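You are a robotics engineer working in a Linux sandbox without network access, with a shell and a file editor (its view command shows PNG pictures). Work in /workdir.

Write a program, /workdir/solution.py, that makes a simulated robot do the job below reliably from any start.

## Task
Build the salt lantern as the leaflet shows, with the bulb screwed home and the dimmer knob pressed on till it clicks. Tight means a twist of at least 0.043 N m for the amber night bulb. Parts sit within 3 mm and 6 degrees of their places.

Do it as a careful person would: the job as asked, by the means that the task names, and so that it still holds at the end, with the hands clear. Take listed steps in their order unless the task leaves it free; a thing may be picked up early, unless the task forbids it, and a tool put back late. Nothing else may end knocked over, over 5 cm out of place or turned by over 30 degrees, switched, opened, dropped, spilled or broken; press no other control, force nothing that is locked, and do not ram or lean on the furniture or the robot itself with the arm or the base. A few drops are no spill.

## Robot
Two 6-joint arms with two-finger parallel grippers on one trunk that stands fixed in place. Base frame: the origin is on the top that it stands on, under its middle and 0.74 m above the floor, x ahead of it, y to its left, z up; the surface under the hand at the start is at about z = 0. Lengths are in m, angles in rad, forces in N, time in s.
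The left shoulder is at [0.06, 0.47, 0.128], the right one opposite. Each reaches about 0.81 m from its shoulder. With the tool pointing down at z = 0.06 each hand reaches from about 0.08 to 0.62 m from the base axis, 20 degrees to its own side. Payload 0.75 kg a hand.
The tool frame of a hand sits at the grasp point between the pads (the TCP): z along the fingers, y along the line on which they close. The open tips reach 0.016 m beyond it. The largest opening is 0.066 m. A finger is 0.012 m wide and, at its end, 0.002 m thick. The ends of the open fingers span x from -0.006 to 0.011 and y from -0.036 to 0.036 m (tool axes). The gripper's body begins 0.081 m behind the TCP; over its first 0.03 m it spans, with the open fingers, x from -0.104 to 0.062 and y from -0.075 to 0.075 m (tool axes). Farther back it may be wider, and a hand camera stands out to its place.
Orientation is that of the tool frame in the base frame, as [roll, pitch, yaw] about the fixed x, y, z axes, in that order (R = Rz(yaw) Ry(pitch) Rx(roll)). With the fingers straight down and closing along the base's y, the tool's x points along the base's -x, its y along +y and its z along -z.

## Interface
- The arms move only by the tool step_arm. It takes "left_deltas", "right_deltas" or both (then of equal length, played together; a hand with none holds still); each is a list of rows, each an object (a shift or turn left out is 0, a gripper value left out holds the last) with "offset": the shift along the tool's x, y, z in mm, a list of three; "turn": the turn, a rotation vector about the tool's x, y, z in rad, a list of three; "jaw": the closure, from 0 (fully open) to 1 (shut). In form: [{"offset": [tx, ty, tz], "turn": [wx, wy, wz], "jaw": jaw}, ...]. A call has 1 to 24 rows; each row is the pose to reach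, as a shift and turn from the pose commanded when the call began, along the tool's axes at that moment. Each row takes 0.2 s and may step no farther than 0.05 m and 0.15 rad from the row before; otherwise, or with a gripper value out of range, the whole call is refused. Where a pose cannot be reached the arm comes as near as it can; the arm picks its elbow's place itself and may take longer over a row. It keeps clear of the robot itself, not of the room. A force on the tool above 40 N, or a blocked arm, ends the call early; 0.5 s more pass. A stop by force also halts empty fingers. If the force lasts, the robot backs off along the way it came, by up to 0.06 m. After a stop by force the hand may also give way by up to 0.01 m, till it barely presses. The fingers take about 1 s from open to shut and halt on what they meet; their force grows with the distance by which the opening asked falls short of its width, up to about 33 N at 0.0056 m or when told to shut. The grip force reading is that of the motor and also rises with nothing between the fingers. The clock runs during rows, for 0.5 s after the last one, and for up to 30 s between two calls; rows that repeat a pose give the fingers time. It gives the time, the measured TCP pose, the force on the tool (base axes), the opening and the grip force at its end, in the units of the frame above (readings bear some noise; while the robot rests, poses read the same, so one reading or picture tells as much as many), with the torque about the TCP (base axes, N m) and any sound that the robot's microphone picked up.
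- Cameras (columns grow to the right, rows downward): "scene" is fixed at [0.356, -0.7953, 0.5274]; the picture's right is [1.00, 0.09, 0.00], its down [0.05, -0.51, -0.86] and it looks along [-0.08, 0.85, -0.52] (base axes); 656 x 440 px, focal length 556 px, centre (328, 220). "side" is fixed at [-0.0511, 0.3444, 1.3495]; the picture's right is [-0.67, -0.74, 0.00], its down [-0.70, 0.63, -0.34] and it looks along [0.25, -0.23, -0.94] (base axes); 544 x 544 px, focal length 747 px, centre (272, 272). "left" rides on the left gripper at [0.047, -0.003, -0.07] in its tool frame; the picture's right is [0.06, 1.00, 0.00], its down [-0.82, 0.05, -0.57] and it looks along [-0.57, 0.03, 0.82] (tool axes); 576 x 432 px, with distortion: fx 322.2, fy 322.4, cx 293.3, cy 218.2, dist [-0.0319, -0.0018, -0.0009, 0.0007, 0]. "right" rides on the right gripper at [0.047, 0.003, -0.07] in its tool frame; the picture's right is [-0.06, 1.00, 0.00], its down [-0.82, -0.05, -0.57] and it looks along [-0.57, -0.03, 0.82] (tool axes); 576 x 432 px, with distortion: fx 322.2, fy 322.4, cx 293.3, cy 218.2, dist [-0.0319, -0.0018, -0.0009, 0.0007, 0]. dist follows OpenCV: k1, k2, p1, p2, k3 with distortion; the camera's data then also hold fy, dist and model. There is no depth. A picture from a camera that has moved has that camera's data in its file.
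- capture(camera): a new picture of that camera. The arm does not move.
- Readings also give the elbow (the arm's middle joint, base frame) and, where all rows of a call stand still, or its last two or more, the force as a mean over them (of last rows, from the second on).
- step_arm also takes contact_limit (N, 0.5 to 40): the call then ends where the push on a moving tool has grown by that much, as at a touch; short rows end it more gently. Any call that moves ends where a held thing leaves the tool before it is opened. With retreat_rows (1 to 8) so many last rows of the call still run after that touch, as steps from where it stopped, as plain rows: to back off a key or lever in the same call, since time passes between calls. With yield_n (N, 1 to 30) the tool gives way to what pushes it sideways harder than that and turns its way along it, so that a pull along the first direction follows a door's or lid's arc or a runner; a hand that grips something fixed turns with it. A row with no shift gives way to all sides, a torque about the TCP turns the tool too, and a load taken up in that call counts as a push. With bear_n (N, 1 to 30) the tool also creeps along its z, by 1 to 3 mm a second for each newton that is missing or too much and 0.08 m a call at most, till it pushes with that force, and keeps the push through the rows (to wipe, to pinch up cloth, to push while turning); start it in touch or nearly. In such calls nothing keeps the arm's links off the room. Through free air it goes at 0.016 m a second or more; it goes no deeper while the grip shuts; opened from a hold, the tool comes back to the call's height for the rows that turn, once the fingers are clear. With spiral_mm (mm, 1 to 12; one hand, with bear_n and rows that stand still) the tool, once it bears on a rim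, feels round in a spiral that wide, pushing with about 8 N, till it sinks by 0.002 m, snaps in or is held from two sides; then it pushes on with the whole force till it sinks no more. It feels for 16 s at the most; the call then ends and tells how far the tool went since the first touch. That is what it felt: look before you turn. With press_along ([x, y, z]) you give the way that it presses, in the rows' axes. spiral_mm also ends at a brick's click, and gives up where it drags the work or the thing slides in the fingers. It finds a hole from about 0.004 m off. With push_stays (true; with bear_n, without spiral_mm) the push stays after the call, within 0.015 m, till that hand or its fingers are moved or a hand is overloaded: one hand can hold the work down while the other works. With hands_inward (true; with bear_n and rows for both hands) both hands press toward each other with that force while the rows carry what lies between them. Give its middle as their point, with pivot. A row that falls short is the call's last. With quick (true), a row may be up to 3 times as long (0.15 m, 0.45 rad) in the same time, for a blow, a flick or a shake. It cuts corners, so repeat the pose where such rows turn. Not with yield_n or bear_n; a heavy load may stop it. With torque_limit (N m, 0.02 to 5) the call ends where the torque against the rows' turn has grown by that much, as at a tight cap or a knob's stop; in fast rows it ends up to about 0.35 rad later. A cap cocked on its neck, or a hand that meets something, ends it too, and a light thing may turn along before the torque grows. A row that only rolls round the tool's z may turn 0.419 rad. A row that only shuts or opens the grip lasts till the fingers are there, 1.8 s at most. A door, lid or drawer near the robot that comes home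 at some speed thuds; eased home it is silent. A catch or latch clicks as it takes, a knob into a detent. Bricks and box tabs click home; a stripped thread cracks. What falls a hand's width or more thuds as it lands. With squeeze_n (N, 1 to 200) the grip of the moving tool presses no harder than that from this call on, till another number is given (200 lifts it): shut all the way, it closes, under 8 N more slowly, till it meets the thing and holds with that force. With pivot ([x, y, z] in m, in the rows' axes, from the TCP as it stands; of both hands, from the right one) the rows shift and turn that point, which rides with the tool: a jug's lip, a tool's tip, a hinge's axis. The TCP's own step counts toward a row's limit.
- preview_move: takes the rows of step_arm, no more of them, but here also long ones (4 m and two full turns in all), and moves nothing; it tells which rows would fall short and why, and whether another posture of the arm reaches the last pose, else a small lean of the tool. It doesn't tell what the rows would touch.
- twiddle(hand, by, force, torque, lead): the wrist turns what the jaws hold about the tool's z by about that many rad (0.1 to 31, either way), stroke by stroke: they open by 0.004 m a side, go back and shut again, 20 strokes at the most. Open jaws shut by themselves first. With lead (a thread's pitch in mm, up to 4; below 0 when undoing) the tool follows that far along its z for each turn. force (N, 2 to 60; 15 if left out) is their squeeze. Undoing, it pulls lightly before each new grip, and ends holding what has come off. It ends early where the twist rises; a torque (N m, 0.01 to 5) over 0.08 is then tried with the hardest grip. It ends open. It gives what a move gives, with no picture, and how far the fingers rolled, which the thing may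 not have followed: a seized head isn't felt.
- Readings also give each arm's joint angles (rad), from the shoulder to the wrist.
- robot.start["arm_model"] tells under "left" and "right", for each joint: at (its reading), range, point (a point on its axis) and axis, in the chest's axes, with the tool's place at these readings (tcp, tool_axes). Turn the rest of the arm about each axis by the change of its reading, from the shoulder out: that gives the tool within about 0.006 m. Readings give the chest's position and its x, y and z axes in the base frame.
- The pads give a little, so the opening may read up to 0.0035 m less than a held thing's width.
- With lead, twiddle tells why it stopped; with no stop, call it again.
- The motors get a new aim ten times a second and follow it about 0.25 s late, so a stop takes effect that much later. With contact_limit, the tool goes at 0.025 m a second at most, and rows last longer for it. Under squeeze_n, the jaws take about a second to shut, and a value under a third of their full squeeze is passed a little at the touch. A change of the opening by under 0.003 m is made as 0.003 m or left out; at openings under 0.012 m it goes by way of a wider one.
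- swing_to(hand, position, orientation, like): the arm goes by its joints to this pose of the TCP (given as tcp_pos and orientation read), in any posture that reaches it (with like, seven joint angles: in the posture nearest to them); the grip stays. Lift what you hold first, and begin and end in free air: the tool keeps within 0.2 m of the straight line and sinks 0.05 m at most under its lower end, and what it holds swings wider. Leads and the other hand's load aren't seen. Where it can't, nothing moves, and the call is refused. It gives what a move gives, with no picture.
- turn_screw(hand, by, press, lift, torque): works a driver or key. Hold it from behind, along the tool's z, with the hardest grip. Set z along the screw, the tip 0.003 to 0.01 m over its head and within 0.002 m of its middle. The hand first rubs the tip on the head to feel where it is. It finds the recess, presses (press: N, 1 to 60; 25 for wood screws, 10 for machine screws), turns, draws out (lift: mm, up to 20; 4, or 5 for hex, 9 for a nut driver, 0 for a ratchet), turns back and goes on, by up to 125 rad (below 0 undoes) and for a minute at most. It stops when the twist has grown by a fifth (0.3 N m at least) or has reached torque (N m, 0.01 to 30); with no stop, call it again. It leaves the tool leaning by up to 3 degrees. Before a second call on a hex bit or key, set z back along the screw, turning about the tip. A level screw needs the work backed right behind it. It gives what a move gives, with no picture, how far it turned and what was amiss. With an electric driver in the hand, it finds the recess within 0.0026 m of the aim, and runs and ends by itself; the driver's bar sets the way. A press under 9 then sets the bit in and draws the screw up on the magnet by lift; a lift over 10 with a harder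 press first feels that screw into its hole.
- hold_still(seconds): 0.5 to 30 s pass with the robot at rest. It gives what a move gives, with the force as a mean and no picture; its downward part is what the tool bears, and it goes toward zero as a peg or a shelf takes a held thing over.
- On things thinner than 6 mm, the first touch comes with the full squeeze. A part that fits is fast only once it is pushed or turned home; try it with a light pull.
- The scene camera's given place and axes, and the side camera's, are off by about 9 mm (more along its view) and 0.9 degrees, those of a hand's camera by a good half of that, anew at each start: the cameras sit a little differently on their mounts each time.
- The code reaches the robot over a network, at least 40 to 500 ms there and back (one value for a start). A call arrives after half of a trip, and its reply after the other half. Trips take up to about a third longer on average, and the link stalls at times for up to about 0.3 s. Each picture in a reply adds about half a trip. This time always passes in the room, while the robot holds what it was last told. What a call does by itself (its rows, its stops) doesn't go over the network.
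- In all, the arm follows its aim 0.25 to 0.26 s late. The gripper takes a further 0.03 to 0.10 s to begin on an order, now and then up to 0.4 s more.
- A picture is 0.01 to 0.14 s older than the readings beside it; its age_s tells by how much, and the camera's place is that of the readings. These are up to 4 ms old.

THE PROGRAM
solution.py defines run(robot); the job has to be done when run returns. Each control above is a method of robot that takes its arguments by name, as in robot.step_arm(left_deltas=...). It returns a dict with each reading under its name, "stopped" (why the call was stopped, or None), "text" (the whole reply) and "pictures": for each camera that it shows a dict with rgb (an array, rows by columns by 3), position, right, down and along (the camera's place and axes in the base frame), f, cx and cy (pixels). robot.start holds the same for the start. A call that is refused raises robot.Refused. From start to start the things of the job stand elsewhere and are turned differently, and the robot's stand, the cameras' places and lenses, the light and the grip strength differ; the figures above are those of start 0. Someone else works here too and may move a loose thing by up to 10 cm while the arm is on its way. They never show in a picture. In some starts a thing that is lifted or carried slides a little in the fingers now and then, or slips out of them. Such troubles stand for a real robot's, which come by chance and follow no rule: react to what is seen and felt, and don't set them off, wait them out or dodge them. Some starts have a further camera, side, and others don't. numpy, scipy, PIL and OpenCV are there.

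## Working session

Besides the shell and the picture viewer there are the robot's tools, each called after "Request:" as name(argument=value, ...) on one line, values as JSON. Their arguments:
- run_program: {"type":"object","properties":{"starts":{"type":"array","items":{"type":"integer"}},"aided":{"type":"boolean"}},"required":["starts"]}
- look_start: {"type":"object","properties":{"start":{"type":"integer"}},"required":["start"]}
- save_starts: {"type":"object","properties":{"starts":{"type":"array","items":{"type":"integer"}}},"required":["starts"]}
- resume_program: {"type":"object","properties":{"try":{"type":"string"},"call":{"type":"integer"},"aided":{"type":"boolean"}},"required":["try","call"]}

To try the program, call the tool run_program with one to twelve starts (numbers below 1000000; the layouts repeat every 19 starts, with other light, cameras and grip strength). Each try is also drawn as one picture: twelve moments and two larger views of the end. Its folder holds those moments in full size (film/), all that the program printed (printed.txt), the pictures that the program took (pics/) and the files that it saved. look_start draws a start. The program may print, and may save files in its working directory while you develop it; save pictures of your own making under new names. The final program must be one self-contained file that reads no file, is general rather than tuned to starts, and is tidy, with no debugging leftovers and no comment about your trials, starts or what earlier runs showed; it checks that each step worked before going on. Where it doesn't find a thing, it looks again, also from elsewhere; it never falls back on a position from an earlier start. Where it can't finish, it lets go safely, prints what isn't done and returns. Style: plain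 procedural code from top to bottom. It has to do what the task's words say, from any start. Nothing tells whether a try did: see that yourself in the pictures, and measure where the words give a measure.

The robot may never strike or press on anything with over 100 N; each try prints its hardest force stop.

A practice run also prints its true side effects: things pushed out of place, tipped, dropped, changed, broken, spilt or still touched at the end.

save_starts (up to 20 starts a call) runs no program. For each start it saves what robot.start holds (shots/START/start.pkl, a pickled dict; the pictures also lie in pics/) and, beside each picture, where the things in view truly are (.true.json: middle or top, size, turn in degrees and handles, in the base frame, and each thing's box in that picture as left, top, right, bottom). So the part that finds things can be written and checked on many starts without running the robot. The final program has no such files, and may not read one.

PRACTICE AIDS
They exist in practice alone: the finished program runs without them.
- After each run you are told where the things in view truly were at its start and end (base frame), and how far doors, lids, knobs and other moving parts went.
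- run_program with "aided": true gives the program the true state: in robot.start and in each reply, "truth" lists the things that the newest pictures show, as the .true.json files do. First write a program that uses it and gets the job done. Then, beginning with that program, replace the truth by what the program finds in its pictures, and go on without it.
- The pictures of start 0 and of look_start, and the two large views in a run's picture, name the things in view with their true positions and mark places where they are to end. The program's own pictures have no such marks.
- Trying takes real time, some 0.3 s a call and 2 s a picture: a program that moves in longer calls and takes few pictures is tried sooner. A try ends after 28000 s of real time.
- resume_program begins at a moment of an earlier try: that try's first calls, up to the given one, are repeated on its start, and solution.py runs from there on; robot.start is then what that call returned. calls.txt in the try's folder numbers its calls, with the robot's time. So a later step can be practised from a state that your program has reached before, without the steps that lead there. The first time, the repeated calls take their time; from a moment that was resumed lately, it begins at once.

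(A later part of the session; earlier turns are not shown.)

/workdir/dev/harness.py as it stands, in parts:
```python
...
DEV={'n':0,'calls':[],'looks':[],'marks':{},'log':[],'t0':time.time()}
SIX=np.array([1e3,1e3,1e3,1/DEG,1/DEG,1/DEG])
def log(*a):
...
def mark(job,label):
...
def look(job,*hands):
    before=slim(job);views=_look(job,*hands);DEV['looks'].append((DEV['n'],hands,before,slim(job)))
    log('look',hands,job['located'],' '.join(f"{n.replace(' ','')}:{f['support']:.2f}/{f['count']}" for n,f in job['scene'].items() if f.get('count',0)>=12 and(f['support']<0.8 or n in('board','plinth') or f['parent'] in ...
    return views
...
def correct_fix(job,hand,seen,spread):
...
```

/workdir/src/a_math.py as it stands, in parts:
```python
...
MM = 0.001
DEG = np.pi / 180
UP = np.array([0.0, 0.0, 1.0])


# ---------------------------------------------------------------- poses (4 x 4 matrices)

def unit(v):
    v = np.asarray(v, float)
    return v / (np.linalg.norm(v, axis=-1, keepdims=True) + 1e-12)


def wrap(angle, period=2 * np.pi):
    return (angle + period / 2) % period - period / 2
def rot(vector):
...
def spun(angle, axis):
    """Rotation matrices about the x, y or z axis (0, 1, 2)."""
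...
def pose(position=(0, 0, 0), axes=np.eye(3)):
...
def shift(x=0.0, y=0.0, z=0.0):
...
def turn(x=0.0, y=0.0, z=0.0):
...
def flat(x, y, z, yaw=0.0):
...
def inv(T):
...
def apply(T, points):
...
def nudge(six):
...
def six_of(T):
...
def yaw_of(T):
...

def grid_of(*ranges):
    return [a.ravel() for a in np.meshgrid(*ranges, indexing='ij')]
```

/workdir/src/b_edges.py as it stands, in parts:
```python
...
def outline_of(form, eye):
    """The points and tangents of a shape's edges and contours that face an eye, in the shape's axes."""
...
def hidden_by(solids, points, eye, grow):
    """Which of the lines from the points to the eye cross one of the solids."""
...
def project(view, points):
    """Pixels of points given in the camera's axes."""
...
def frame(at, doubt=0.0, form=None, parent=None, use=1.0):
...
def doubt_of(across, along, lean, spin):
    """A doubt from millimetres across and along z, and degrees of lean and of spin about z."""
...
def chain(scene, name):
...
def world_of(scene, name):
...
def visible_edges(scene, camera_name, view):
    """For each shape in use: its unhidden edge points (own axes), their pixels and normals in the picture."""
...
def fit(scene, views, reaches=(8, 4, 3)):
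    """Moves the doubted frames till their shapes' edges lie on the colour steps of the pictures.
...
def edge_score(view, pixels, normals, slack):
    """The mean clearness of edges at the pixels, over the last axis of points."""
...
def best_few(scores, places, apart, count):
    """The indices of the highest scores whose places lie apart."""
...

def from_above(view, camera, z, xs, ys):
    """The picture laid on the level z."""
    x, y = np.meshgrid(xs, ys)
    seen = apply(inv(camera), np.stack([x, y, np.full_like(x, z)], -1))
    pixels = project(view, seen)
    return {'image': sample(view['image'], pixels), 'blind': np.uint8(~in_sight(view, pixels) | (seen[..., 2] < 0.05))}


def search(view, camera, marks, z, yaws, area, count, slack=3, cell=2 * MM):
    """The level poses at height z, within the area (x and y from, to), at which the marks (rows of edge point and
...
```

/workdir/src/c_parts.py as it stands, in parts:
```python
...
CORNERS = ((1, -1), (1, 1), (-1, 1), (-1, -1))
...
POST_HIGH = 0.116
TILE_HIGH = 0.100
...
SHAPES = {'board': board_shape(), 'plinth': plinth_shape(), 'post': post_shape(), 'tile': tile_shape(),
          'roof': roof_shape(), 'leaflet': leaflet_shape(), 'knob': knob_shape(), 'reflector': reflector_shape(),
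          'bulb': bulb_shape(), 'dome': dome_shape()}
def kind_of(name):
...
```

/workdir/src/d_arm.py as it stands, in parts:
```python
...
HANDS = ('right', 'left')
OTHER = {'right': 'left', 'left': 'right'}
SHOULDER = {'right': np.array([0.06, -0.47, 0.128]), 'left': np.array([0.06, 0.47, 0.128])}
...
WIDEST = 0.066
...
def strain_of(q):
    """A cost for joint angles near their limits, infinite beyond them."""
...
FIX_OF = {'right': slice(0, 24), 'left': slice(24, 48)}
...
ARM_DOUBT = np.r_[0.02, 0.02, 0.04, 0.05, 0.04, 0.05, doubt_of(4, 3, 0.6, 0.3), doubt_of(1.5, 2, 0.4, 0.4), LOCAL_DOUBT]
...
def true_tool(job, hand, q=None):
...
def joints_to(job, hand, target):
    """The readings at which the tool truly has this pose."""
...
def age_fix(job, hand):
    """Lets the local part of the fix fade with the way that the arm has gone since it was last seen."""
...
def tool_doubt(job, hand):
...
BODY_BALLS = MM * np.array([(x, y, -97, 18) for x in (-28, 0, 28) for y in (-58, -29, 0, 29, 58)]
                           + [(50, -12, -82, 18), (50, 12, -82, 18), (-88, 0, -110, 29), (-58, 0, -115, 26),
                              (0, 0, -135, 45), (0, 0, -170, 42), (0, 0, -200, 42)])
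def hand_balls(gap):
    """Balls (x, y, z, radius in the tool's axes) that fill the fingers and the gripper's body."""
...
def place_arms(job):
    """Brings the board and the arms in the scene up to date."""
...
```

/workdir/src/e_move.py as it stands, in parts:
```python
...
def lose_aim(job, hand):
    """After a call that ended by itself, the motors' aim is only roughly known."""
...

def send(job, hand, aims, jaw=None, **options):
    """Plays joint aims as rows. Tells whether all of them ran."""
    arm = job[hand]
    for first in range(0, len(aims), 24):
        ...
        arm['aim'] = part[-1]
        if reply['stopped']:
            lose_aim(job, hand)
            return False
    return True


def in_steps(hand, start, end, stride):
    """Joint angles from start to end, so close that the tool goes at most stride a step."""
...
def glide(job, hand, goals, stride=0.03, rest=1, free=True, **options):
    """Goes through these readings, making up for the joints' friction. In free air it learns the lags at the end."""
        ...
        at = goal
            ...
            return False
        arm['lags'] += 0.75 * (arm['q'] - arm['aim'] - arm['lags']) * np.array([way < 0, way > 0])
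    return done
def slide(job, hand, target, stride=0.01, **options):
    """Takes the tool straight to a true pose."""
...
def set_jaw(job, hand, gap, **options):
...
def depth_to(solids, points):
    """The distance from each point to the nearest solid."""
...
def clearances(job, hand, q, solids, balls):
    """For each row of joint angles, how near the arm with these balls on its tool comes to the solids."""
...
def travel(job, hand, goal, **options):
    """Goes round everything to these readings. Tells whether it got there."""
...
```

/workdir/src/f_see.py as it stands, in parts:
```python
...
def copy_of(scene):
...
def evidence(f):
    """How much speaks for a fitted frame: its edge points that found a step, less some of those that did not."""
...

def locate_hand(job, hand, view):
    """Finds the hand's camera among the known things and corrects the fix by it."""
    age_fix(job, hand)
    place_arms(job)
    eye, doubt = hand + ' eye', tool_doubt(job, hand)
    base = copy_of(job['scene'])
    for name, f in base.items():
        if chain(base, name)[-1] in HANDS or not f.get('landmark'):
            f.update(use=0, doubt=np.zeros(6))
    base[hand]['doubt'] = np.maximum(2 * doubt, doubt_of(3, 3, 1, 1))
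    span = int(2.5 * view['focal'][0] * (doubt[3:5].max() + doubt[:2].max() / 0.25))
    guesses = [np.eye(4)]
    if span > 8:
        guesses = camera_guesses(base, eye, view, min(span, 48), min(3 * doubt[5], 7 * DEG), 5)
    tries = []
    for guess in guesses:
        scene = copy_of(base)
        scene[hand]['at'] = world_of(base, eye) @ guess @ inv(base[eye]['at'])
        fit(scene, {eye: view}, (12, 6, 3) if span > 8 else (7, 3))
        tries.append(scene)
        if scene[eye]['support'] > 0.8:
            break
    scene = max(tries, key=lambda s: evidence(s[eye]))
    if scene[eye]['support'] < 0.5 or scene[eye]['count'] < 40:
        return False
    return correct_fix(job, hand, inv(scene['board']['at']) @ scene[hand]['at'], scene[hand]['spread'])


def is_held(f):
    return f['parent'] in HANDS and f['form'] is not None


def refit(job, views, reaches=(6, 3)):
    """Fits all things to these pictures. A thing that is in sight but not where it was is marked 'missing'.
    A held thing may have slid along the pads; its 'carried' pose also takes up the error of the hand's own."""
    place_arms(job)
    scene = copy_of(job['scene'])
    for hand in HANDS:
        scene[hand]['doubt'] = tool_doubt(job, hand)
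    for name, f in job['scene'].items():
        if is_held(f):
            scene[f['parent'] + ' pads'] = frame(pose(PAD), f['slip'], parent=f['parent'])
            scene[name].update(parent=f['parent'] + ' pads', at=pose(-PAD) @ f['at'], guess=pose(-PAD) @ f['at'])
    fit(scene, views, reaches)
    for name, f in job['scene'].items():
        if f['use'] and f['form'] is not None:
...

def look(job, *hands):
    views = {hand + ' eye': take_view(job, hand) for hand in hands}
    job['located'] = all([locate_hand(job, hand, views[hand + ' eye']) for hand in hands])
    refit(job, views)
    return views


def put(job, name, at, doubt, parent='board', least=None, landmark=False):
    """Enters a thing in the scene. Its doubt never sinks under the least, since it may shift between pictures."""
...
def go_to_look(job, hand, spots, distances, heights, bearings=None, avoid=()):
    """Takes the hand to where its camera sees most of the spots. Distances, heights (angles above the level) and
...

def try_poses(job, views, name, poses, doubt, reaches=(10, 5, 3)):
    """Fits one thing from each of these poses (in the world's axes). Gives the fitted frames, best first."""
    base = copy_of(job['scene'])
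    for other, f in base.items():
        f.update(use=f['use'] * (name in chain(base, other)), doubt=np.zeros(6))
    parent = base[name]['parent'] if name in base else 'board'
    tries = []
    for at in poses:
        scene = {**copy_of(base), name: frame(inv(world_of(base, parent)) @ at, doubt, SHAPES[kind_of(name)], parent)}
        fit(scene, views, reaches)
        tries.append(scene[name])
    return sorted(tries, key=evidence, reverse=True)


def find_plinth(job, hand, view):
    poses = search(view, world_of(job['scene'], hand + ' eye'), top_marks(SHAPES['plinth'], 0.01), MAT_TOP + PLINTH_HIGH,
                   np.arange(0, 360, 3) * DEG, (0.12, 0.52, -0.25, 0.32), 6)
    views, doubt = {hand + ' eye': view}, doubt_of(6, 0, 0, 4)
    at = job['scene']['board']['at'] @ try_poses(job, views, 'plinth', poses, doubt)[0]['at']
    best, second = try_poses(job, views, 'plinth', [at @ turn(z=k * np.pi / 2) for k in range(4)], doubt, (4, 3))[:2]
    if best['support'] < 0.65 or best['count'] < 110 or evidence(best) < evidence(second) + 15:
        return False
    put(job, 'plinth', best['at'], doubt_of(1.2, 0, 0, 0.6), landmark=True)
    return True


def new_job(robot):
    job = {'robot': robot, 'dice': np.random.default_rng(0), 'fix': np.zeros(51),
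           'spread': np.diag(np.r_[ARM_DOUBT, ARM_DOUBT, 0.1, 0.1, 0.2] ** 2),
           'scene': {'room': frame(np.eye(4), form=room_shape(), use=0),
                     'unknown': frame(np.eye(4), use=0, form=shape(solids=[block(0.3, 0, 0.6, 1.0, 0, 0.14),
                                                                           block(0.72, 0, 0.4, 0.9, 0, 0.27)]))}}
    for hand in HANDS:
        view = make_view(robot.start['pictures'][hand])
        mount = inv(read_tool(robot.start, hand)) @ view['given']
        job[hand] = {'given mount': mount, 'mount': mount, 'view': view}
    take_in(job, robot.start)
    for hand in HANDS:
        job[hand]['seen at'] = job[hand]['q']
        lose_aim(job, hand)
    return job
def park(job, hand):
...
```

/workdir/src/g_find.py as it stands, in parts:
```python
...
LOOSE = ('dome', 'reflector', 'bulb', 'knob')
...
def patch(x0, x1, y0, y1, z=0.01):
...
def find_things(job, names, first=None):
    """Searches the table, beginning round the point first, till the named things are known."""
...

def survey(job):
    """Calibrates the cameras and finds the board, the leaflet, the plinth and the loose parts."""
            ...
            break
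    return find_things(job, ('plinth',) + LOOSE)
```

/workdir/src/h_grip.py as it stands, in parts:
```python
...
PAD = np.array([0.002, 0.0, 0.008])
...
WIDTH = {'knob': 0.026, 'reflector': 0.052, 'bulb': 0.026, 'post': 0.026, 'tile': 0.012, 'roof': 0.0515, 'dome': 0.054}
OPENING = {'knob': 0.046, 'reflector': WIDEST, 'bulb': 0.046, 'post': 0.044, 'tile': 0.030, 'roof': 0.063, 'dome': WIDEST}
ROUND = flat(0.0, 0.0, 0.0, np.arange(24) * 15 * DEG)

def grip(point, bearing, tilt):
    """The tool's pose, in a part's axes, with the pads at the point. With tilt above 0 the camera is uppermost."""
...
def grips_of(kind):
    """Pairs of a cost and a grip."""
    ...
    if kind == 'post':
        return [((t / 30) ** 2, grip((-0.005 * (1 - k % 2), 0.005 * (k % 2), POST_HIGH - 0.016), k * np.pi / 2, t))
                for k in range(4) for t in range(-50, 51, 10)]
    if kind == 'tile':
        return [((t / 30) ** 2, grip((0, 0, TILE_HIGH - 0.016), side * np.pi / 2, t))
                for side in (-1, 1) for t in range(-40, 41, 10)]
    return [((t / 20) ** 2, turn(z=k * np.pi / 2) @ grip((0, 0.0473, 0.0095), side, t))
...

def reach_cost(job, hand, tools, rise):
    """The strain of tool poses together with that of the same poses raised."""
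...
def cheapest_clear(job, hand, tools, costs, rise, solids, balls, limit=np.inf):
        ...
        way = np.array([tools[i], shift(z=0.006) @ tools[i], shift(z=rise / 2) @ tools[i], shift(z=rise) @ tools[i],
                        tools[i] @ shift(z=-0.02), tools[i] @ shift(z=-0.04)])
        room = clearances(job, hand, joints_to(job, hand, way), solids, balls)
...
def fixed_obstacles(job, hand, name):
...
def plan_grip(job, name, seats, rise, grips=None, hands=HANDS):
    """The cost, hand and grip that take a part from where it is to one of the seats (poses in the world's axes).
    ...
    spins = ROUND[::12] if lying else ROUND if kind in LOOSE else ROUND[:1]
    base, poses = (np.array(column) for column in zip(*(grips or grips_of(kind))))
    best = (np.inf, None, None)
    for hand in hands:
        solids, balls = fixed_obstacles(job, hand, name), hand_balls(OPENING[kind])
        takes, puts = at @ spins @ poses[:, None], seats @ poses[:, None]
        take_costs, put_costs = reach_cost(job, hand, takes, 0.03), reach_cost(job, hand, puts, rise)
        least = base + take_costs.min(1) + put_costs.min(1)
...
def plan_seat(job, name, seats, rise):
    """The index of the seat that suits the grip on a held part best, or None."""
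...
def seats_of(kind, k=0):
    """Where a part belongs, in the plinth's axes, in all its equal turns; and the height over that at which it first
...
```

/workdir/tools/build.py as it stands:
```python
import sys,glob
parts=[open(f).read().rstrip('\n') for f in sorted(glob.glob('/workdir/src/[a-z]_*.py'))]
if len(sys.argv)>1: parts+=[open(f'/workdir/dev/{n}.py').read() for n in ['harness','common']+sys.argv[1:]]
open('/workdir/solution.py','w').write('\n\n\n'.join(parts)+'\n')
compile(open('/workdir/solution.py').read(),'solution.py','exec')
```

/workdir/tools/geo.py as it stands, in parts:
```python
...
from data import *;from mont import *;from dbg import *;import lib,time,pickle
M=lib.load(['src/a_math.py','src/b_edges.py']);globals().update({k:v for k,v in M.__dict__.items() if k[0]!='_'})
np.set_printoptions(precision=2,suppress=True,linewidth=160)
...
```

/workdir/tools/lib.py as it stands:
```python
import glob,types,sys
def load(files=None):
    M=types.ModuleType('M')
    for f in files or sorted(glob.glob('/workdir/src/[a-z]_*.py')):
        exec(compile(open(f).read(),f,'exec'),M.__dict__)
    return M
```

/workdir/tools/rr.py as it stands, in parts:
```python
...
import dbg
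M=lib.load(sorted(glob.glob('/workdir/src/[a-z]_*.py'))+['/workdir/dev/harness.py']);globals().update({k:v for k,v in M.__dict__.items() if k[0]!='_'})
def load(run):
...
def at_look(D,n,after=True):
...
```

View /workdir/v/a.png

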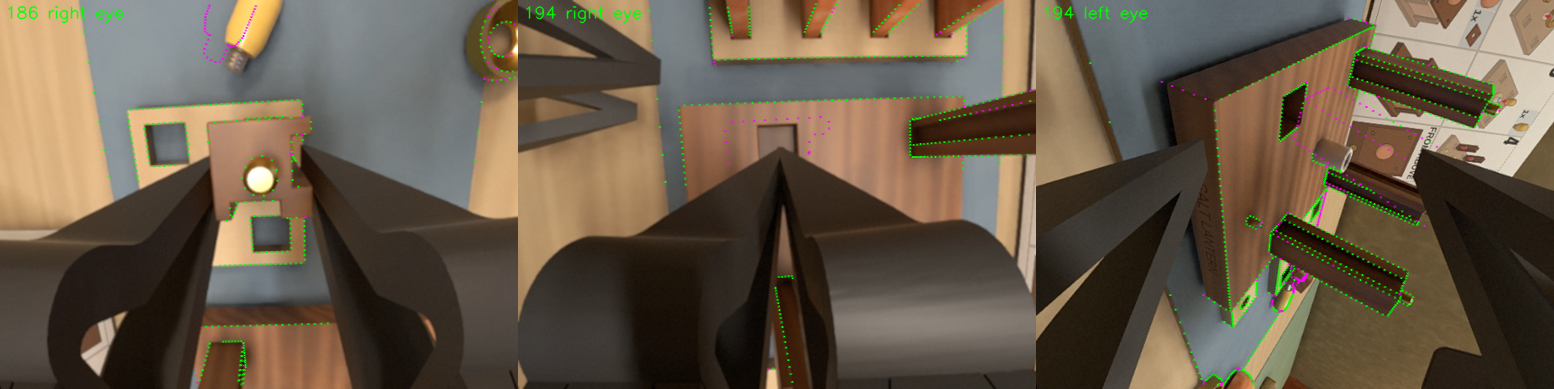

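```bash
cd /workdir; python3 - <<'EOF'
import re
def sub(path,a,b):
    s=open(path).read();assert s.count(a)==1,(path,a,s.count(a));open(path,'w').write(s.replace(a,b))
sub('src/a_math.py','''UP = np.array([0.0, 0.0, 1.0])
''','''UP = np.array([0.0, 0.0, 1.0])


class Setback(Exception):
    """A check has failed; the step is to be taken up again."""


def demand(condition, complaint):
    if not condition:
        raise Setback(complaint)
''')
sub('src/a_math.py','part)\n\n\n\n\ndef grid_of','part)\n\n\ndef grid_of')
sub('src/b_edges.py','count)]\n\n\n\n\ndef from_above','count)]\n\n\ndef from_above')
sub('src/e_move.py',"arm['lags'] += 0.75 *","arm['lags'] += 0.55 *")
sub('src/e_move.py','''        if reply['stopped']:
            lose_aim(job, hand)
            return False
    return True
''','''        if reply['stopped']:
            lose_aim(job, hand)
        check_load(job, hand)
        if reply['stopped']:
            return False
    return True
''')
sub('src/e_move.py','''def send(job''','''def load_of(job, hand):
    return next((name for name, f in job['scene'].items() if f['parent'] == hand and f['form'] is not None), None)


def check_load(job, hand):
    name = load_of(job, hand)
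    if name and job[hand]['gap'] < job['scene'][name]['width'] - 0.007:
        job['last seen'][name] = world_of(job['scene'], name)
        del job['scene'][name]
        raise Setback(f'the {kind_of(name)} slipped out of the fingers')


def send(job''')
sub('src/f_see.py',"'fix': np.zeros(51),","'fix': np.zeros(51), 'last seen': {},")
sub('src/f_see.py','''    refit(job, views)
    return views
''','''    for name, f in job['scene'].items():
        if is_held(f):
            follow_slip(job, views, name)
    refit(job, views)
    return views
''')
sub('src/f_see.py','''def look(job, *hands):''','''def try_poses(job, views, name, poses, doubt, reaches=(10, 5, 3)):
    """Fits one thing from each of these poses (in the world's axes). Gives the fitted frames, best first."""
    base = copy_of(job['scene'])
    for other, f in base.items():
        f.update(use=f['use'] * (name in chain(base, other)), doubt=np.zeros(6))
    parent = base[name]['parent'] if name in base else 'board'
    tries = []
    for at in poses:
        scene = {**copy_of(base), name: frame(inv(world_of(base, parent)) @ at, doubt, SHAPES[kind_of(name)], parent)}
        fit(scene, views, reaches)
        tries.append(scene[name])
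    return sorted(tries, key=evidence, reverse=True)


def likely_poses(job, views, name, poses, count, slack=5):
    """Of many poses near the first, those at which a thing's edges lie best on the edges of the pictures."""
    scene = {n: {**f, 'use': 0} for n, f in job['scene'].items()}
    scene[name] = frame(poses[0], form=SHAPES[kind_of(name)])
    scores = np.zeros(len(poses))
    for eye, view in views.items():
        back = inv(world_of(scene, eye))
        points, tangents = outline_of(scene[name]['form'], apply(inv(back @ poses[0]), np.zeros(3)))
        clear = ~hidden_by(scene[name]['form']['solids'], points, apply(inv(back @ poses[0]), np.zeros(3)), -0.3 * MM)
        points, tangents = (rows[clear][::clear.sum() // 120 + 1] for rows in (points, tangents))
        pixels = project(view, apply(back @ poses, points))
        way = project(view, apply(back @ poses, points + 0.1 * MM * tangents)) - pixels
        scores += edge_score(view, pixels, way[..., ::-1] * (1, -1), slack)
    marks = apply(poses, SHAPES[kind_of(name)]['solids'][0, :3] + SHAPES[kind_of(name)]['solids'][0, 3:6] * np.array([[1], [-1]]))
    return poses[best_few(scores, marks.reshape(-1, 6), 0.003, count)]


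def follow_slip(job, views, name):
    """Finds a held thing anew if it has slid or swung between the pads."""
    f = job['scene'][name]
    place_arms(job)
    at, doubt = world_of(job['scene'], name), doubt_of(2, 2, 1.5, 1.5)
    best = try_poses(job, views, name, [at], doubt, (6, 3))[0]
    if best['support'] > 0.8:
        return
    x, z, swing = grid_of(*[np.r_[0, np.arange(*span)] for span in ((-9, 10, 1.5), (-8, 22, 1.5), (-24, 25, 1.2))])
    slips = pose(np.c_[x, 0 * x, z] * MM + PAD, spun(swing * DEG, 1)) @ pose(-PAD)
    poses = likely_poses(job, views, name, job['scene'][f['parent']]['at'] @ slips @ f['at'], 6)
    found = try_poses(job, views, name, poses, doubt, (6, 3))[0]
    if evidence(found) > evidence(best) + 5 and found['support'] > 0.55:
        f['at'] = found['at']


def look(job, *hands):''')
s=open('src/f_see.py').read();i=s.rindex('def try_poses');j=s.index('def find_plinth');open('src/f_see.py','w').write(s[:i]+s[j:])
EOF
cat > /tmp/a.py <<'EOF'
import sys;sys.path.insert(0,'tools')
from rr import *
import time
for run,ns in (('015_start1',(26,31,39,52,66)),('015_start2',(30,38,41,47,50,63,98))):
    D=load(run)
    for n in ns:
        job,views=at_look(D,n,True);name=load_of(job,'right');f=job['scene'][name];a=f['at'].copy();s0=f['support'];t=time.time()
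        M.follow_slip(job,views,name);M.refit(job,views)
        print(run,n,f"{s0:.2f}->{f['support']:.2f}/{f['count']}",six_of(pose(-PAD)@f['at']@inv(a)@pose(PAD))*SIX,f'{time.time()-t:.1f}s')
EOF
python3 /tmp/a.py; python3 tools/rr.py 015_start2 41 47 -c 2 -s 1.2
```

```text
015_start1 26 0.93->0.95/96 [-0.  -0.   0.   0.1  0.   0.2] 0.2s
015_start1 31 0.92->0.92/159 [-0. -0.  0. -0.  0.  0.] 0.4s
015_start1 39 0.32->0.89/119 [ 1.  -0.4 -1.1 -1.2 -6.3 -0.8] 1.1s
015_start1 52 0.29->0.91/121 [ 1.4 -0.3 -2.  -0.2 -6.3 -0.8] 0.9s
015_start1 66 0.30->0.87/124 [ 1.5 -0.2 -2.2 -0.5 -6.  -0.7] 0.8s
015_start2 30 0.42->1.00/44 [ 2.1 -0.3  0.  -0.  -0.6  0.7] 0.4s
015_start2 38 0.34->0.25/174 [ 0.  0. -0.  0.  0.  0.] 0.9s
015_start2 41 0.29->0.29/163 [ 0.  0. -0.  0.  0.  0.] 0.8s
015_start2 47 0.29->0.29/163 [ 0.  0. -0.  0.  0.  0.] 1.0s
015_start2 50 0.43->0.63/131 [ 1.7 -0.4  2.2  0.2 -1.2  0.6] 1.1s
015_start2 63 0.31->0.30/157 [ 0.  0. -0.  0.  0.  0.] 1.4s
015_start2 98 0.22->0.68/169 [ 8.2  0.3  2.3  0.5  5.7 -0.4] 1.2s
```

View /workdir/v/a.png

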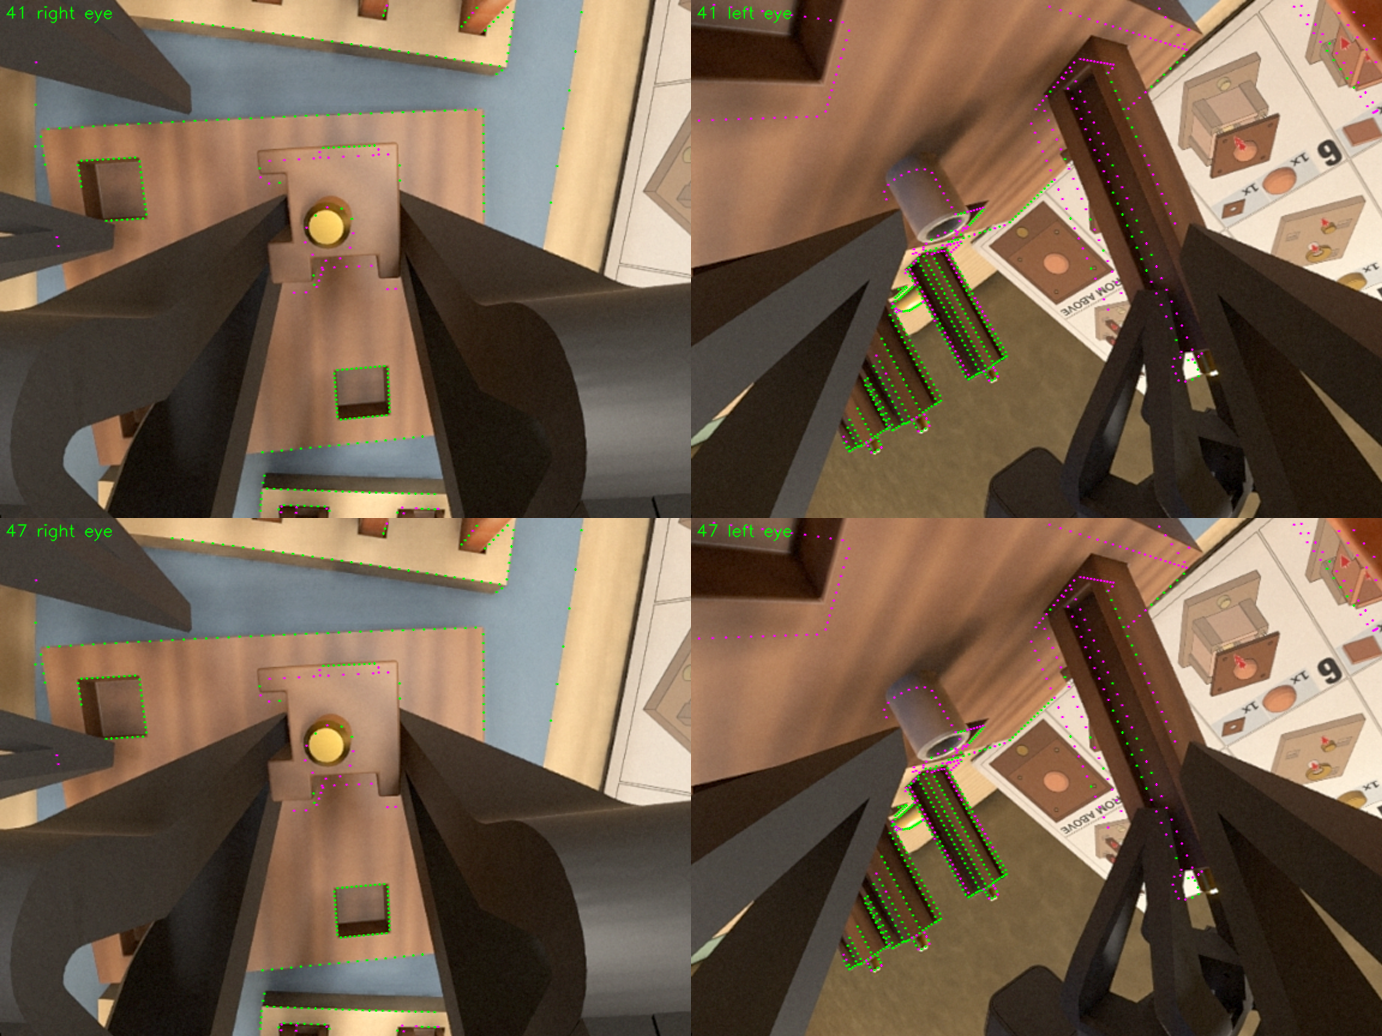

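```bash
cd /workdir; cat > tools/ed.py <<'EOF'
def sub(path,a,b):
    s=open(path).read();assert s.count(a)==1,(path,a[:60],s.count(a));open(path,'w').write(s.replace(a,b))
def func(path,name,new):
    """replace top-level def (or remove if new is empty)"""
    import re
    s=open(path).read();m=re.search(r'^def '+name+r'\(.*?(?=^\S|\Z)',s,re.S|re.M) if False else None
    lines=s.split('\n');i=[k for k,l in enumerate(lines) if l.startswith(f'def {name}(')];assert len(i)==1,(path,name,i);i=i[0];j=i+1
    while j<len(lines) and(lines[j]=='' or lines[j][0]==' '): j+=1
    out=lines[:i]+(new.strip('\n').split('\n')+['',''] if new.strip() else [])+lines[j:]
    open(path,'w').write('\n'.join(out).rstrip('\n')+'\n')
EOF
python3 - <<'EOF'
import sys;sys.path.insert(0,'tools')
from ed import *
func('src/b_edges.py','camera_guesses','''
def camera_guesses(scene, camera_name, view, span, roll, stray=0.0, count=5):
    """Moves of a camera that lay the scene's edges on those of its picture: turns by up to span pixels and roll,
    and shifts by the stray."""
    found = visible_edges(scene, camera_name, view)
    if not found:
        return np.eye(4)[None]
    back = inv(world_of(scene, camera_name))
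    points = np.vstack([apply(back @ world_of(scene, name), f[0]) for name, f in found.items()])
    every = len(points) // 200 + 1
    points, normals = points[::every], np.vstack([f[2] for f in found.values()])[::every]
    steps = np.arange(-span, span + 1, 3) / view['focal'][0]
    turns = np.column_stack(grid_of(steps, steps, np.linspace(-roll, roll, 2 * int(roll / (1.2 * DEG)) + 1)))
    axes = Rotation.from_rotvec(turns).as_matrix()
    places, moves, scores = [], [], []
    for offset in np.column_stack(grid_of(*[np.unique([-stray, 0, stray])] * 3)):
        sway = rot(np.cross(offset, UP) / np.median(points[:, 2]))
        places.append(np.c_[turns * (1, 1, 0.4), np.tile(4 * offset, (len(turns), 1))])
        moves.append(pose(offset, sway @ axes))
        scores += [edge_score(view, project(view, (points - offset) @ sway @ part), normals, 3)
                   for part in np.array_split(axes, len(axes) // 1000 + 1)]
    return np.vstack(moves)[best_few(np.concatenate(scores), np.vstack(places), 7 / view['focal'][0], count)]
''')
func('src/f_see.py','locate_hand','''
def locate_hand(job, hand, view):
    """Finds the hand's camera among the known things and corrects the fix by it."""
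    age_fix(job, hand)
    place_arms(job)
    eye, doubt = hand + ' eye', tool_doubt(job, hand)
    base = copy_of(job['scene'])
    for name, f in base.items():
        if chain(base, name)[-1] in HANDS or not f.get('landmark'):
            f.update(use=0, doubt=np.zeros(6))
    base[hand]['doubt'] = np.maximum(2 * doubt, doubt_of(3, 3, 1, 1))
    span = int(2.5 * view['focal'][0] * (doubt[3:5].max() + doubt[:2].max() / 0.25))
    best = None
    for wide in (False, True):
        guesses = [np.eye(4)]
        if wide or span > 8:
            guesses = camera_guesses(base, eye, view, int(np.clip(span, 18, 48)), np.clip(3 * doubt[5], 1.5 * DEG, 7 * DEG),
                                     0.007 * wide)
        for guess in guesses:
            scene = copy_of(base)
            scene[hand]['at'] = world_of(base, eye) @ guess @ inv(base[eye]['at'])
            fit(scene, {eye: view}, (12, 6, 3) if wide or span > 8 else (7, 3))
            if best is None or evidence(scene[eye]) > evidence(best[eye]):
                best = scene
            if best[eye]['support'] > 0.8:
                break
        if best[eye]['support'] > 0.72 or best[eye]['count'] < 40:
            break
    if best[eye]['support'] < 0.58 or best[eye]['count'] < 40:
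        return False
    sighting = inv(best['board']['at']) @ best[hand]['at'], best[hand]['spread']
    if correct_fix(job, hand, *sighting):
        return True
    if best[eye]['support'] < 0.75 or best[eye]['count'] < 200:
        return False
    job['spread'][FIX_OF[hand], FIX_OF[hand]] += np.diag(0.3 * ARM_DOUBT) ** 2
    return correct_fix(job, hand, *sighting)
''')
sub('src/f_see.py','''    job['located'] = all([locate_hand(job, hand, views[hand + ' eye']) for hand in hands])
''','''    for hand in hands:
        job[hand]['located'] = locate_hand(job, hand, views[hand + ' eye'])
    trusted = {hand + ' eye': views[hand + ' eye'] for hand in hands if job[hand]['located'] or hand == hands[0]}
''')
sub('src/f_see.py','''            follow_slip(job, views, name)
    refit(job, views)''','''            follow_slip(job, trusted, name)
    refit(job, trusted)''')
sub('src/g_find.py','''    return find_things(job, ('plinth',) + LOOSE)''','''    if not find_things(job, ('plinth',) + LOOSE):
        return False
    park(job, 'right')
    return learn_arm(job, 'left') and park(job, 'left') and learn_arm(job, 'right')''')
sub('src/g_find.py','''def survey(job):''','''def learn_arm(job, hand):
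    """Looks at the plinth from several sides, first from afar, so as to learn how the arm's readings are off."""
    spots = apply(world_of(job['scene'], 'plinth'), patch(-0.08, 0.08, -0.1, 0.08, 0.0))
    toward = np.arctan2(*(spots.mean(0) - SHOULDER[hand])[1::-1])
    found = 0
    for distances, heights, bearings in (((0.36, 0.32), (70, 60, 50), (0, -20, 20)), ((0.30, 0.34), (50, 60), (40, 20, 60)),
                                         ((0.28, 0.32), (45, 55), (-40, -20, -60)), ((0.26, 0.3), (80, 70, 60), (0, 180, 90, -90)),
                                         ((0.38, 0.34), (55, 45), (20, -20, 0))):
        if found < 3 and go_to_look(job, hand, spots, distances, np.array(heights) * DEG, toward + np.array(bearings) * DEG):
            look(job, hand)
            found += job[hand]['located']
    return found >= 2


def survey(job):''')
sub('src/f_see.py',"job[hand] = {'given mount': mount,","job[hand] = {'located': False, 'given mount': mount,")
sub('dev/harness.py',"log('look',hands,job['located'],","job['located']=all(job[h]['located'] for h in hands);log('look',hands,[job[h]['located'] for h in hands],")
sub('src/h_grip.py','''        return [((t / 30) ** 2, grip((-0.005 * (1 - k % 2), 0.005 * (k % 2), POST_HIGH - 0.016), k * np.pi / 2, t))
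                for k in range(4) for t in range(-50, 51, 10)]''','''        return [((t / 30) ** 2 + cost, grip((-0.005 * (1 - k % 2), 0.005 * (k % 2), POST_HIGH - down), k * np.pi / 2, t))
                for cost, down in DEPTHS for k in range(4) for t in range(-50, 51, 10)]''')
sub('src/h_grip.py','''        return [((t / 30) ** 2, grip((0, 0, TILE_HIGH - 0.016), side * np.pi / 2, t))
                for side in (-1, 1) for t in range(-40, 41, 10)]''','''        return [((t / 30) ** 2 + cost, grip((0, 0, TILE_HIGH - down), side * np.pi / 2, t))
                for cost, down in DEPTHS for side in (-1, 1) for t in range(-40, 41, 10)]''')
sub('src/h_grip.py',"ROUND = flat(","DEPTHS = ((0.0, 0.044), (0.4, 0.030), (1.0, 0.018))\nROUND = flat(")
sub('src/h_grip.py','def reach_cost(','''def fits_hand(kind, hold):
    """Whether the part keeps clear of the gripper's body and the camera in this grip."""
    solids = np.array([np.r_[s[:3], np.eye(3).ravel(), s[3:]] for s in SHAPES[kind]['solids']])
    return (depth_to(solids, apply(hold, BODY_BALLS[:, :3])) - BODY_BALLS[:, 3]).min() > 0.007


def reach_cost(''')
sub('src/h_grip.py',"zip(*(grips or grips_of(kind))))","zip(*[g for g in grips or grips_of(kind) if fits_hand(kind, g[1])]))")
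sub('src/h_grip.py',"tools[i] @ shift(z=-0.02), tools[i] @ shift(z=-0.04)])","tools[i] @ shift(z=-0.02), tools[i] @ shift(z=-0.04), tools[i] @ shift(z=-0.06)])")
EOF
cat > src/i_handle.py <<'EOF'
# ---------------------------------------------------------------- taking and placing

SQUEEZE = {'bulb': 15}


def find_close(job, views, name):
    """Finds a resting part that is a few millimetres from where it was thought to be."""
    f = job['scene'][name]
    at = world_of(job['scene'], name)
    steps = np.r_[0, np.arange(-21, 22, 1.5)] * MM
    x, y, yaw = grid_of(steps, steps, np.r_[0, np.arange(-40, 41, 5)] * DEG if kind_of(name) == 'bulb' else [0.0])
    middle = apply(at, SHAPES[kind_of(name)]['solids'][0, :3])
    poses = likely_poses(job, views, name, pose(middle) @ flat(x, y, 0.0, yaw) @ pose(-middle) @ at, 5)
    best = try_poses(job, views, name, [at, *poses], np.maximum(f['doubt'], doubt_of(2, 1, 1, 1)), (6, 3))[0]
    if best['support'] > 0.6 and best['count'] > 25:
        f.update(at=best['at'], guess=best['at'], missing=False, support=best['support'])


def eye_up(job, name, hand):
    """Looks at a part that is about to be taken."""
    views = look(job, hand)
    if job['scene'][name]['support'] < 0.75:
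        find_close(job, views, name)
    demand(not job['scene'][name]['missing'], f'the {kind_of(name)} is not where it was')


def depth_of(kind, hold):
    """How far the part reaches back between the fingers, from their tips."""
    solids = SHAPES[kind]['solids']
    return float(np.clip(0.016 - apply(inv(hold), solids[:, :3] + solids[:, 3:6] * UP)[:, 2].min(), 0.015, 0.06))


def pick_up(job, name, hand, hold):
    """Takes a part with this grip (in its own axes)."""
    scene, kind = job['scene'], kind_of(name)
    back = depth_of(kind, hold) + 0.012
    set_jaw(job, hand, OPENING[kind])
    demand(travel(job, hand, joints_to(job, hand, world_of(scene, name) @ hold @ shift(z=-back - 0.018))),
           f'no way to the {kind}')
    eye_up(job, name, hand)
    slide(job, hand, world_of(scene, name) @ hold @ shift(z=-back), 0.004)
    eye_up(job, name, hand)
    target = world_of(scene, name) @ hold
    demand(glide(job, hand, joints_to(job, hand, np.array([target @ shift(z=-d) for d in (back - 0.008, back / 2, 0)])),
                 0.004, free=False), f'the hand was stopped at the {kind}')
    off = apply(inv(true_tool(job, hand)) @ target, PAD) - PAD
    demand(np.linalg.norm(off) < 0.007, f'the hand did not get round the {kind}')
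    set_jaw(job, hand, 0.0, squeeze_n=SQUEEZE.get(kind, 200))
    send(job, hand, [job[hand]['aim']] * 3)
    demand(abs(job[hand]['gap'] + 0.0015 - WIDTH[kind]) < 0.004, f'the fingers missed the {kind}')
    put(job, name, pose(off * (1, 0, 1)) @ inv(hold), doubt_of(0.2, 0.2, 0.2, 0.2), hand)
    scene[name]['width'] = job[hand]['gap']


def lift(job, hand, rise, stride=0.006):
    return slide(job, hand, shift(z=rise) @ true_tool(job, hand), stride)


def held_at(job, name):
    f = job['scene'][name]
    return true_tool(job, f['parent']) @ f['carried']


def joints_for(job, name, poses):
    """The readings at which the held part has these poses, in the plinth's axes."""
    f = job['scene'][name]
    return joints_to(job, f['parent'], world_of(job['scene'], 'plinth') @ np.array(poses) @ inv(f['carried']))


def carry(job, name, poses, stride=0.0015, **options):
    return glide(job, job['scene'][name]['parent'], joints_for(job, name, poses), stride, **options)


def off_seat(job, name, seat):
    """Where the held part is, in its seat's axes."""
    return six_of(inv(world_of(job['scene'], 'plinth') @ seat) @ held_at(job, name))


def rim_of(kind):
    """Points, in a part's axes, where it first meets what takes it."""
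    half = {'tile': (0.008, 0.046), 'roof': (0.074, 0.074), 'reflector': (0.027, 0.027), 'dome': (0.027, 0.027)}.get(kind, (0.015, 0.015))
    return np.array([(a * half[0], b * half[1], z) for a, b in CORNERS for z in (0.0, 0.008)])


def watch(job, name, spots):
    """Brings the free hand's camera to see the spots from across the line of sight of the working hand's."""
    hand = job['scene'][name]['parent']
    sight = spots.mean(0) - world_of(job['scene'], hand + ' eye')[:3, 3]
    bearings = np.arctan2(sight[1], sight[0]) + np.array([s * a for a in (90, 70, 110, 50, 130, 30, 150) for s in (-1, 1)]) * DEG
    return go_to_look(job, OTHER[hand], spots, (0.20, 0.24, 0.29), np.array([30, 38, 22, 48]) * DEG, bearings)


def way_in(kind, toward, depths):
    """A part's poses, in its seat's axes, with its lowest point at these depths under the rim that takes it.
    It leans toward the shoulder and rights itself as it sinks, which keeps every joint moving one way. A post goes in
    corner first and is drawn into that corner of its hole."""
    depths, entry = np.array(depths, float), seats_of(kind)[1]
    if kind == 'post':
        corner = np.sign(toward) * (1, 1, 0)
        lean = np.interp(depths / MM, (-24, -1, 6, 11, 14), (20, 14, 9.5, 3, 0)) * DEG
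        inside = np.interp(depths / MM, (-1, 6, 10, 14), (4, -3, -2, 0.6)) * MM
        return np.array([pose((0.0136 - u) * corner + (entry - d) * UP, rot(a * unit(np.cross(UP, corner)))) @ pose(-0.013 * corner)
                         for d, a, u in zip(depths, lean, inside)])
    axis = spun(30 * DEG, 2) @ unit(np.cross(UP, toward))
    return np.array([pose((entry - d) * UP, rot(max(0, 0.002 - d) * 3.5 * axis)) for d in depths])


def depth_in(job, name, seat):
    """How far the held part's lowest point is under the rim."""
    kind = kind_of(name)
    points = rim_of(kind) * (13 / 15 if kind == 'post' else 0)
    return seats_of(kind)[1] - apply(nudge(off_seat(job, name, seat)), points)[:, 2].min()


def choose_lean(job, name, seat):
    """The way, in the seat's axes, that the part is best leant on its way in."""
    hand, kind = job['scene'][name]['parent'], kind_of(name)
    toward = unit(apply(inv(world_of(job['scene'], 'plinth') @ seat), SHOULDER[hand]) * (1, 1, 0))
    solids, balls = fixed_obstacles(job, hand, name), hand_balls(job[hand]['gap'])
    options = []
    for angle in (0, 45, -45, 90, -90, 135, -135, 180):
        way = spun(angle * DEG, 2) @ toward
        q = joints_for(job, name, seat @ way_in(kind, way, (-0.020, -0.008, 0.003, 0.010)))
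        room = clearances(job, hand, q, solids, balls).min()
        options.append((min(strain_of(q).max(), 50) + abs(angle) / 60 + 4 * max(0, 1 - room / 0.009) ** 2, angle))
    return spun(min(options)[1] * DEG, 2) @ toward


def enter(job, name, seat, toward, aside=(0.0, 0.0)):
    """Tries once to bring the held part's foot into its seat; tells whether it went in."""
    f, kind = job['scene'][name], kind_of(name)
    hand, goal = f['parent'], seat @ shift(*aside)
    hover = goal @ way_in(kind, toward, (-0.020, -0.008))
    for _ in range(3):
        carry(job, name, hover[:1], 0.006)
        carry(job, name, hover[1:])
        look(job, hand, OTHER[hand])
        demand(not f['missing'], f'the {kind} is not seen in the hand')
        off = off_seat(job, name, hover[1])
        if np.linalg.norm(off[:2]) < 0.004 and abs(off[2]) < 0.005 and np.linalg.norm(off[3:]) < 2.5 * DEG:
            break
    depths = (-0.001, 0.006, 0.010) if kind == 'post' else (-0.002, 0.002, 0.005)
    carry(job, name, goal @ way_in(kind, toward, depths), free=False, rest=2)
    look(job, hand, OTHER[hand])
    return depth_in(job, name, seat) > (0.0065 if kind == 'post' else 0.002)


def lower(job, name, seat, height, stride=0.002):
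    """Lowers the held part, upright, to this height over its seat. Gives the height that it reaches."""
    start = off_seat(job, name, seat)[2]
    carry(job, name, [seat @ shift(z=z) for z in np.linspace(start, height, int((start - height) / 0.02) + 2)[1:]],
          stride, free=False, rest=2)
    return off_seat(job, name, seat)[2]


def let_go(job, name, seat):
    """Opens the fingers and draws the hand back along them."""
    kind, hand = kind_of(name), job['scene'][name]['parent']
    back = depth_of(kind, inv(job['scene'][name]['at'])) + 0.015
    spin = turn(z=yaw_of(nudge(off_seat(job, name, seat))) * (kind in LOOSE))
    put(job, name, seat @ spin, doubt_of(1, 2, 1, 0 if kind in LOOSE else 1), 'plinth', doubt_of(0.4, 0.4, 0.3, 0.3))
    set_jaw(job, hand, min(WIDEST, WIDTH[kind] + 0.014))
    tool = true_tool(job, hand)
    slide(job, hand, pose(back * unit(UP - tool[:3, 2])) @ tool, 0.006)
EOF
cat > dev/common.py <<'EOF'
def state(job,hand):
    r=job['reply']
    return f"F {np.array(r.get(hand+'_mean force',r[hand+'_force']))} gap {job[hand]['gap']*1e3:.1f}"
def tilt_of(G): return np.degrees(np.arctan2(np.hypot(G[0,2],G[1,2]),-G[2,2]))*np.sign(G[2,0])
_look2=look
def look(job,*hands):
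    v=_look2(job,*hands)
    if not DEV.get('verbose') and job['located']: DEV['log'].pop()
    return v
_carry=carry
def carry(job,name,poses,*a,**kw):
    r=_carry(job,name,poses,*a,**kw);DEV['aimed']=poses[-1]
    if DEV.get('carry'): log('   carry off',off_seat(job,name,poses[-1])*SIX,state(job,job['scene'][name]['parent']))
    return r
_look3=look
def look(job,*hands):
    v=_look3(job,*hands);name=load_of(job,hands[0])
    if DEV.get('carry') and name and len(hands)>1 and 'aimed' in DEV:
        f=job['scene'][name];log('   look  off',off_seat(job,name,DEV['aimed'])*SIX,'slip',six_of(pose(-PAD)@f['at']@job['G']@pose(PAD))*SIX,f"{f['support']:.2f}/{f['count']}")
    return v
def fetch(job,name,kind,k=0):
    sc=job['scene'];seats,entry=seats_of(kind,k);P=world_of(sc,'plinth')
    cost,hand,G=plan_grip(job,name,P@seats,entry+.012);log('plan',name,cost,hand,tilt_of(G) if hand else 0,apply(G,PAD)[2]*1e3 if hand else 0)
    demand(hand,'no plan');job['G']=G
    park(job,OTHER[hand]);pick_up(job,name,hand,G)
    lift(job,hand,.03);look(job,hand);log('held',six_of(pose(-PAD)@sc[name]['at']@G@pose(PAD))*SIX,sc[name]['support'],state(job,hand))
    seat=seats[plan_seat(job,name,world_of(sc,'plinth')@seats,entry+.012) or 0];toward=choose_lean(job,name,seat)
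    demand(travel(job,hand,joints_for(job,name,seat@way_in(kind,toward,[-.022]))[0]),'travel')
    if not watch(job,name,apply(world_of(sc,'plinth')@seat@shift(z=entry+.001),rim_of(kind))): log('NO WATCH')
    job['seat']=seat;job['toward']=toward
    return seat,toward,hand
def place(job,name,kind,k=0,repeat=1,tries=7):
    sc=job['scene'];seat,toward,hand=fetch(job,name,kind,k);mark(job,name+' near');good=0
    for a in range(tries):
        ok=enter(job,name,seat,toward);good+=ok;log('ENTER',name,ok,depth_in(job,name,seat)*1e3,job[hand]['q'].round(2).tolist())
        if good>=repeat: break
        lift(job,hand,depth_in(job,name,seat)+.008,.003)
    demand(ok,'no entry')
    lower(job,name,seat,-.001);look(job,hand,OTHER[hand]);log('seen',off_seat(job,name,seat)*SIX)
    let_go(job,name,seat);look(job,hand,OTHER[hand]);log('placed',six_of(inv(seat)@sc[name]['at'])*SIX,sc[name]['support']);mark(job,name)
EOF
cat > dev/e5.py <<'EOF'
def experiment(robot):
    job=new_job(robot);sc=job['scene'];DEV['carry']=1
    log('survey',survey(job));mark(job,'surveyed')
    for kind in('post','tile'):
        for k in range(4): place(job,f'{kind} {k}',kind,k,2 if kind=='post' else 1)
    place(job,'roof','roof')
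EOF
sed -i 's/,\.034,/,.036,/' tools/t_plan.py; python3 tools/build.py e5; cat > /tmp/a.py <<'EOF'
import sys;sys.path.insert(0,'tools')
from rr import *
import time
D=load('015_start2')
for n in (38,41):
    job,views=at_look(D,n,False);t=time.time()
    print([M.locate_hand(job,h,views[h+' eye']) for h in HANDS],time.time()-t);M.follow_slip(job,views,'post 0');M.refit(job,views);print({k:round(f['support'],2) for k,f in job['scene'].items() if f.get('count',0)>20})
EOF
python3 /tmp/a.py; timeout 500 python3 tools/t_plan.py | head -8
```

```text
[True, True] 4.86493992805481
{'board': 0.94, 'post 0': 0.87, 'post 1': 0.76, 'post 2': 0.92, 'post 3': 0.95, 'tile 3': 0.56, 'plinth': 0.96, 'bulb': 0.7}
[True, np.True_] 0.45017123222351074
{'board': 0.94, 'post 0': 0.78, 'post 1': 0.76, 'post 2': 0.9, 'post 3': 0.91, 'tile 3': 0.87, 'plinth': 0.97, 'bulb': 0.65}
 0 kno:0.0r0 ref:0.2r10 bul:inf-0 pos:1.0r30 pos:0.3r10 pos:0.1r-10 pos:0.0r0 til:2.0l-30 til:0.9l-20 til:0.0l0 til:0.0l0 roo:0.0l0 dom:0.6r20 1.4s
 1 kno:0.0r0 ref:0.3r10 bul:0.5r45 pos:1.0l30 pos:0.3r10 pos:0.1r10 pos:0.0r0 til:0.7l-10 til:0.4l0 til:0.4l0 til:0.0l0 roo:0.0l0 dom:0.6r20 1.5s
 2 kno:0.2r-10 ref:0.1r0 bul:2.4r35 pos:0.4r20 pos:0.0r0 pos:0.0r0 pos:0.0r0 til:4.0r40 til:0.4l-20 til:0.5l-10 til:0.0l0 roo:0.0l0 dom:0.2r10 1.6s
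 3 kno:0.0l0 ref:0.8l20 bul:0.0r-45 pos:0.4r20 pos:0.8l20 pos:1.6l-30 pos:0.1r-10 til:0.4l0 til:0.4l0 til:0.4l0 til:0.0l0 roo:0.0l0 dom:1.5r30 1.9s
 4 kno:0.2r-10 ref:0.1r0 bul:inf-0 pos:0.1r10 pos:0.0r0 pos:0.0r0 pos:0.0r0 til:1.8r-30 til:0.6l10 til:0.5l0 til:0.0l0 roo:0.0l0 dom:0.8r10 1.8s
 5 kno:0.2r0 ref:0.2r0 bul:inf-0 pos:0.2r10 pos:0.0r0 pos:0.0r0 pos:0.0r0 til:2.2r-30 til:0.9l-20 til:0.5l-10 til:0.0l0 roo:0.0l0 dom:0.7r10 2.0s
 6 kno:0.0r0 ref:0.4r10 bul:0.6r45 pos:1.0l-30 pos:0.5r20 pos:0.2r10 pos:0.0r0 til:1.1l-20 til:0.6l-10 til:0.4l0 til:0.0l0 roo:0.0l0 dom:0.7r20 1.6s
 7 kno:0.0l0 ref:0.8l20 bul:0.0r-45 pos:0.1l10 pos:0.4l20 pos:0.4r-20 pos:0.1r-10 til:0.4l0 til:0.4l0 til:0.4l0 til:0.0l0 roo:0.0l0 dom:1.4r30 1.8sTraceback (most recent call last):
  File "/workdir/tools/t_plan.py", line 24, in <module>
    print(out,f'{time.time()-t:.1f}s',flush=True)
    ~~~~~^^^^^^^^^^^^^^^^^^^^^^^^^^^^^^^^^^^^^^^^
BrokenPipeError: [Errno 32] Broken pipe
Exception ignored on flushing sys.stdout:
BrokenPipeError: [Errno 32] Broken pipe
```

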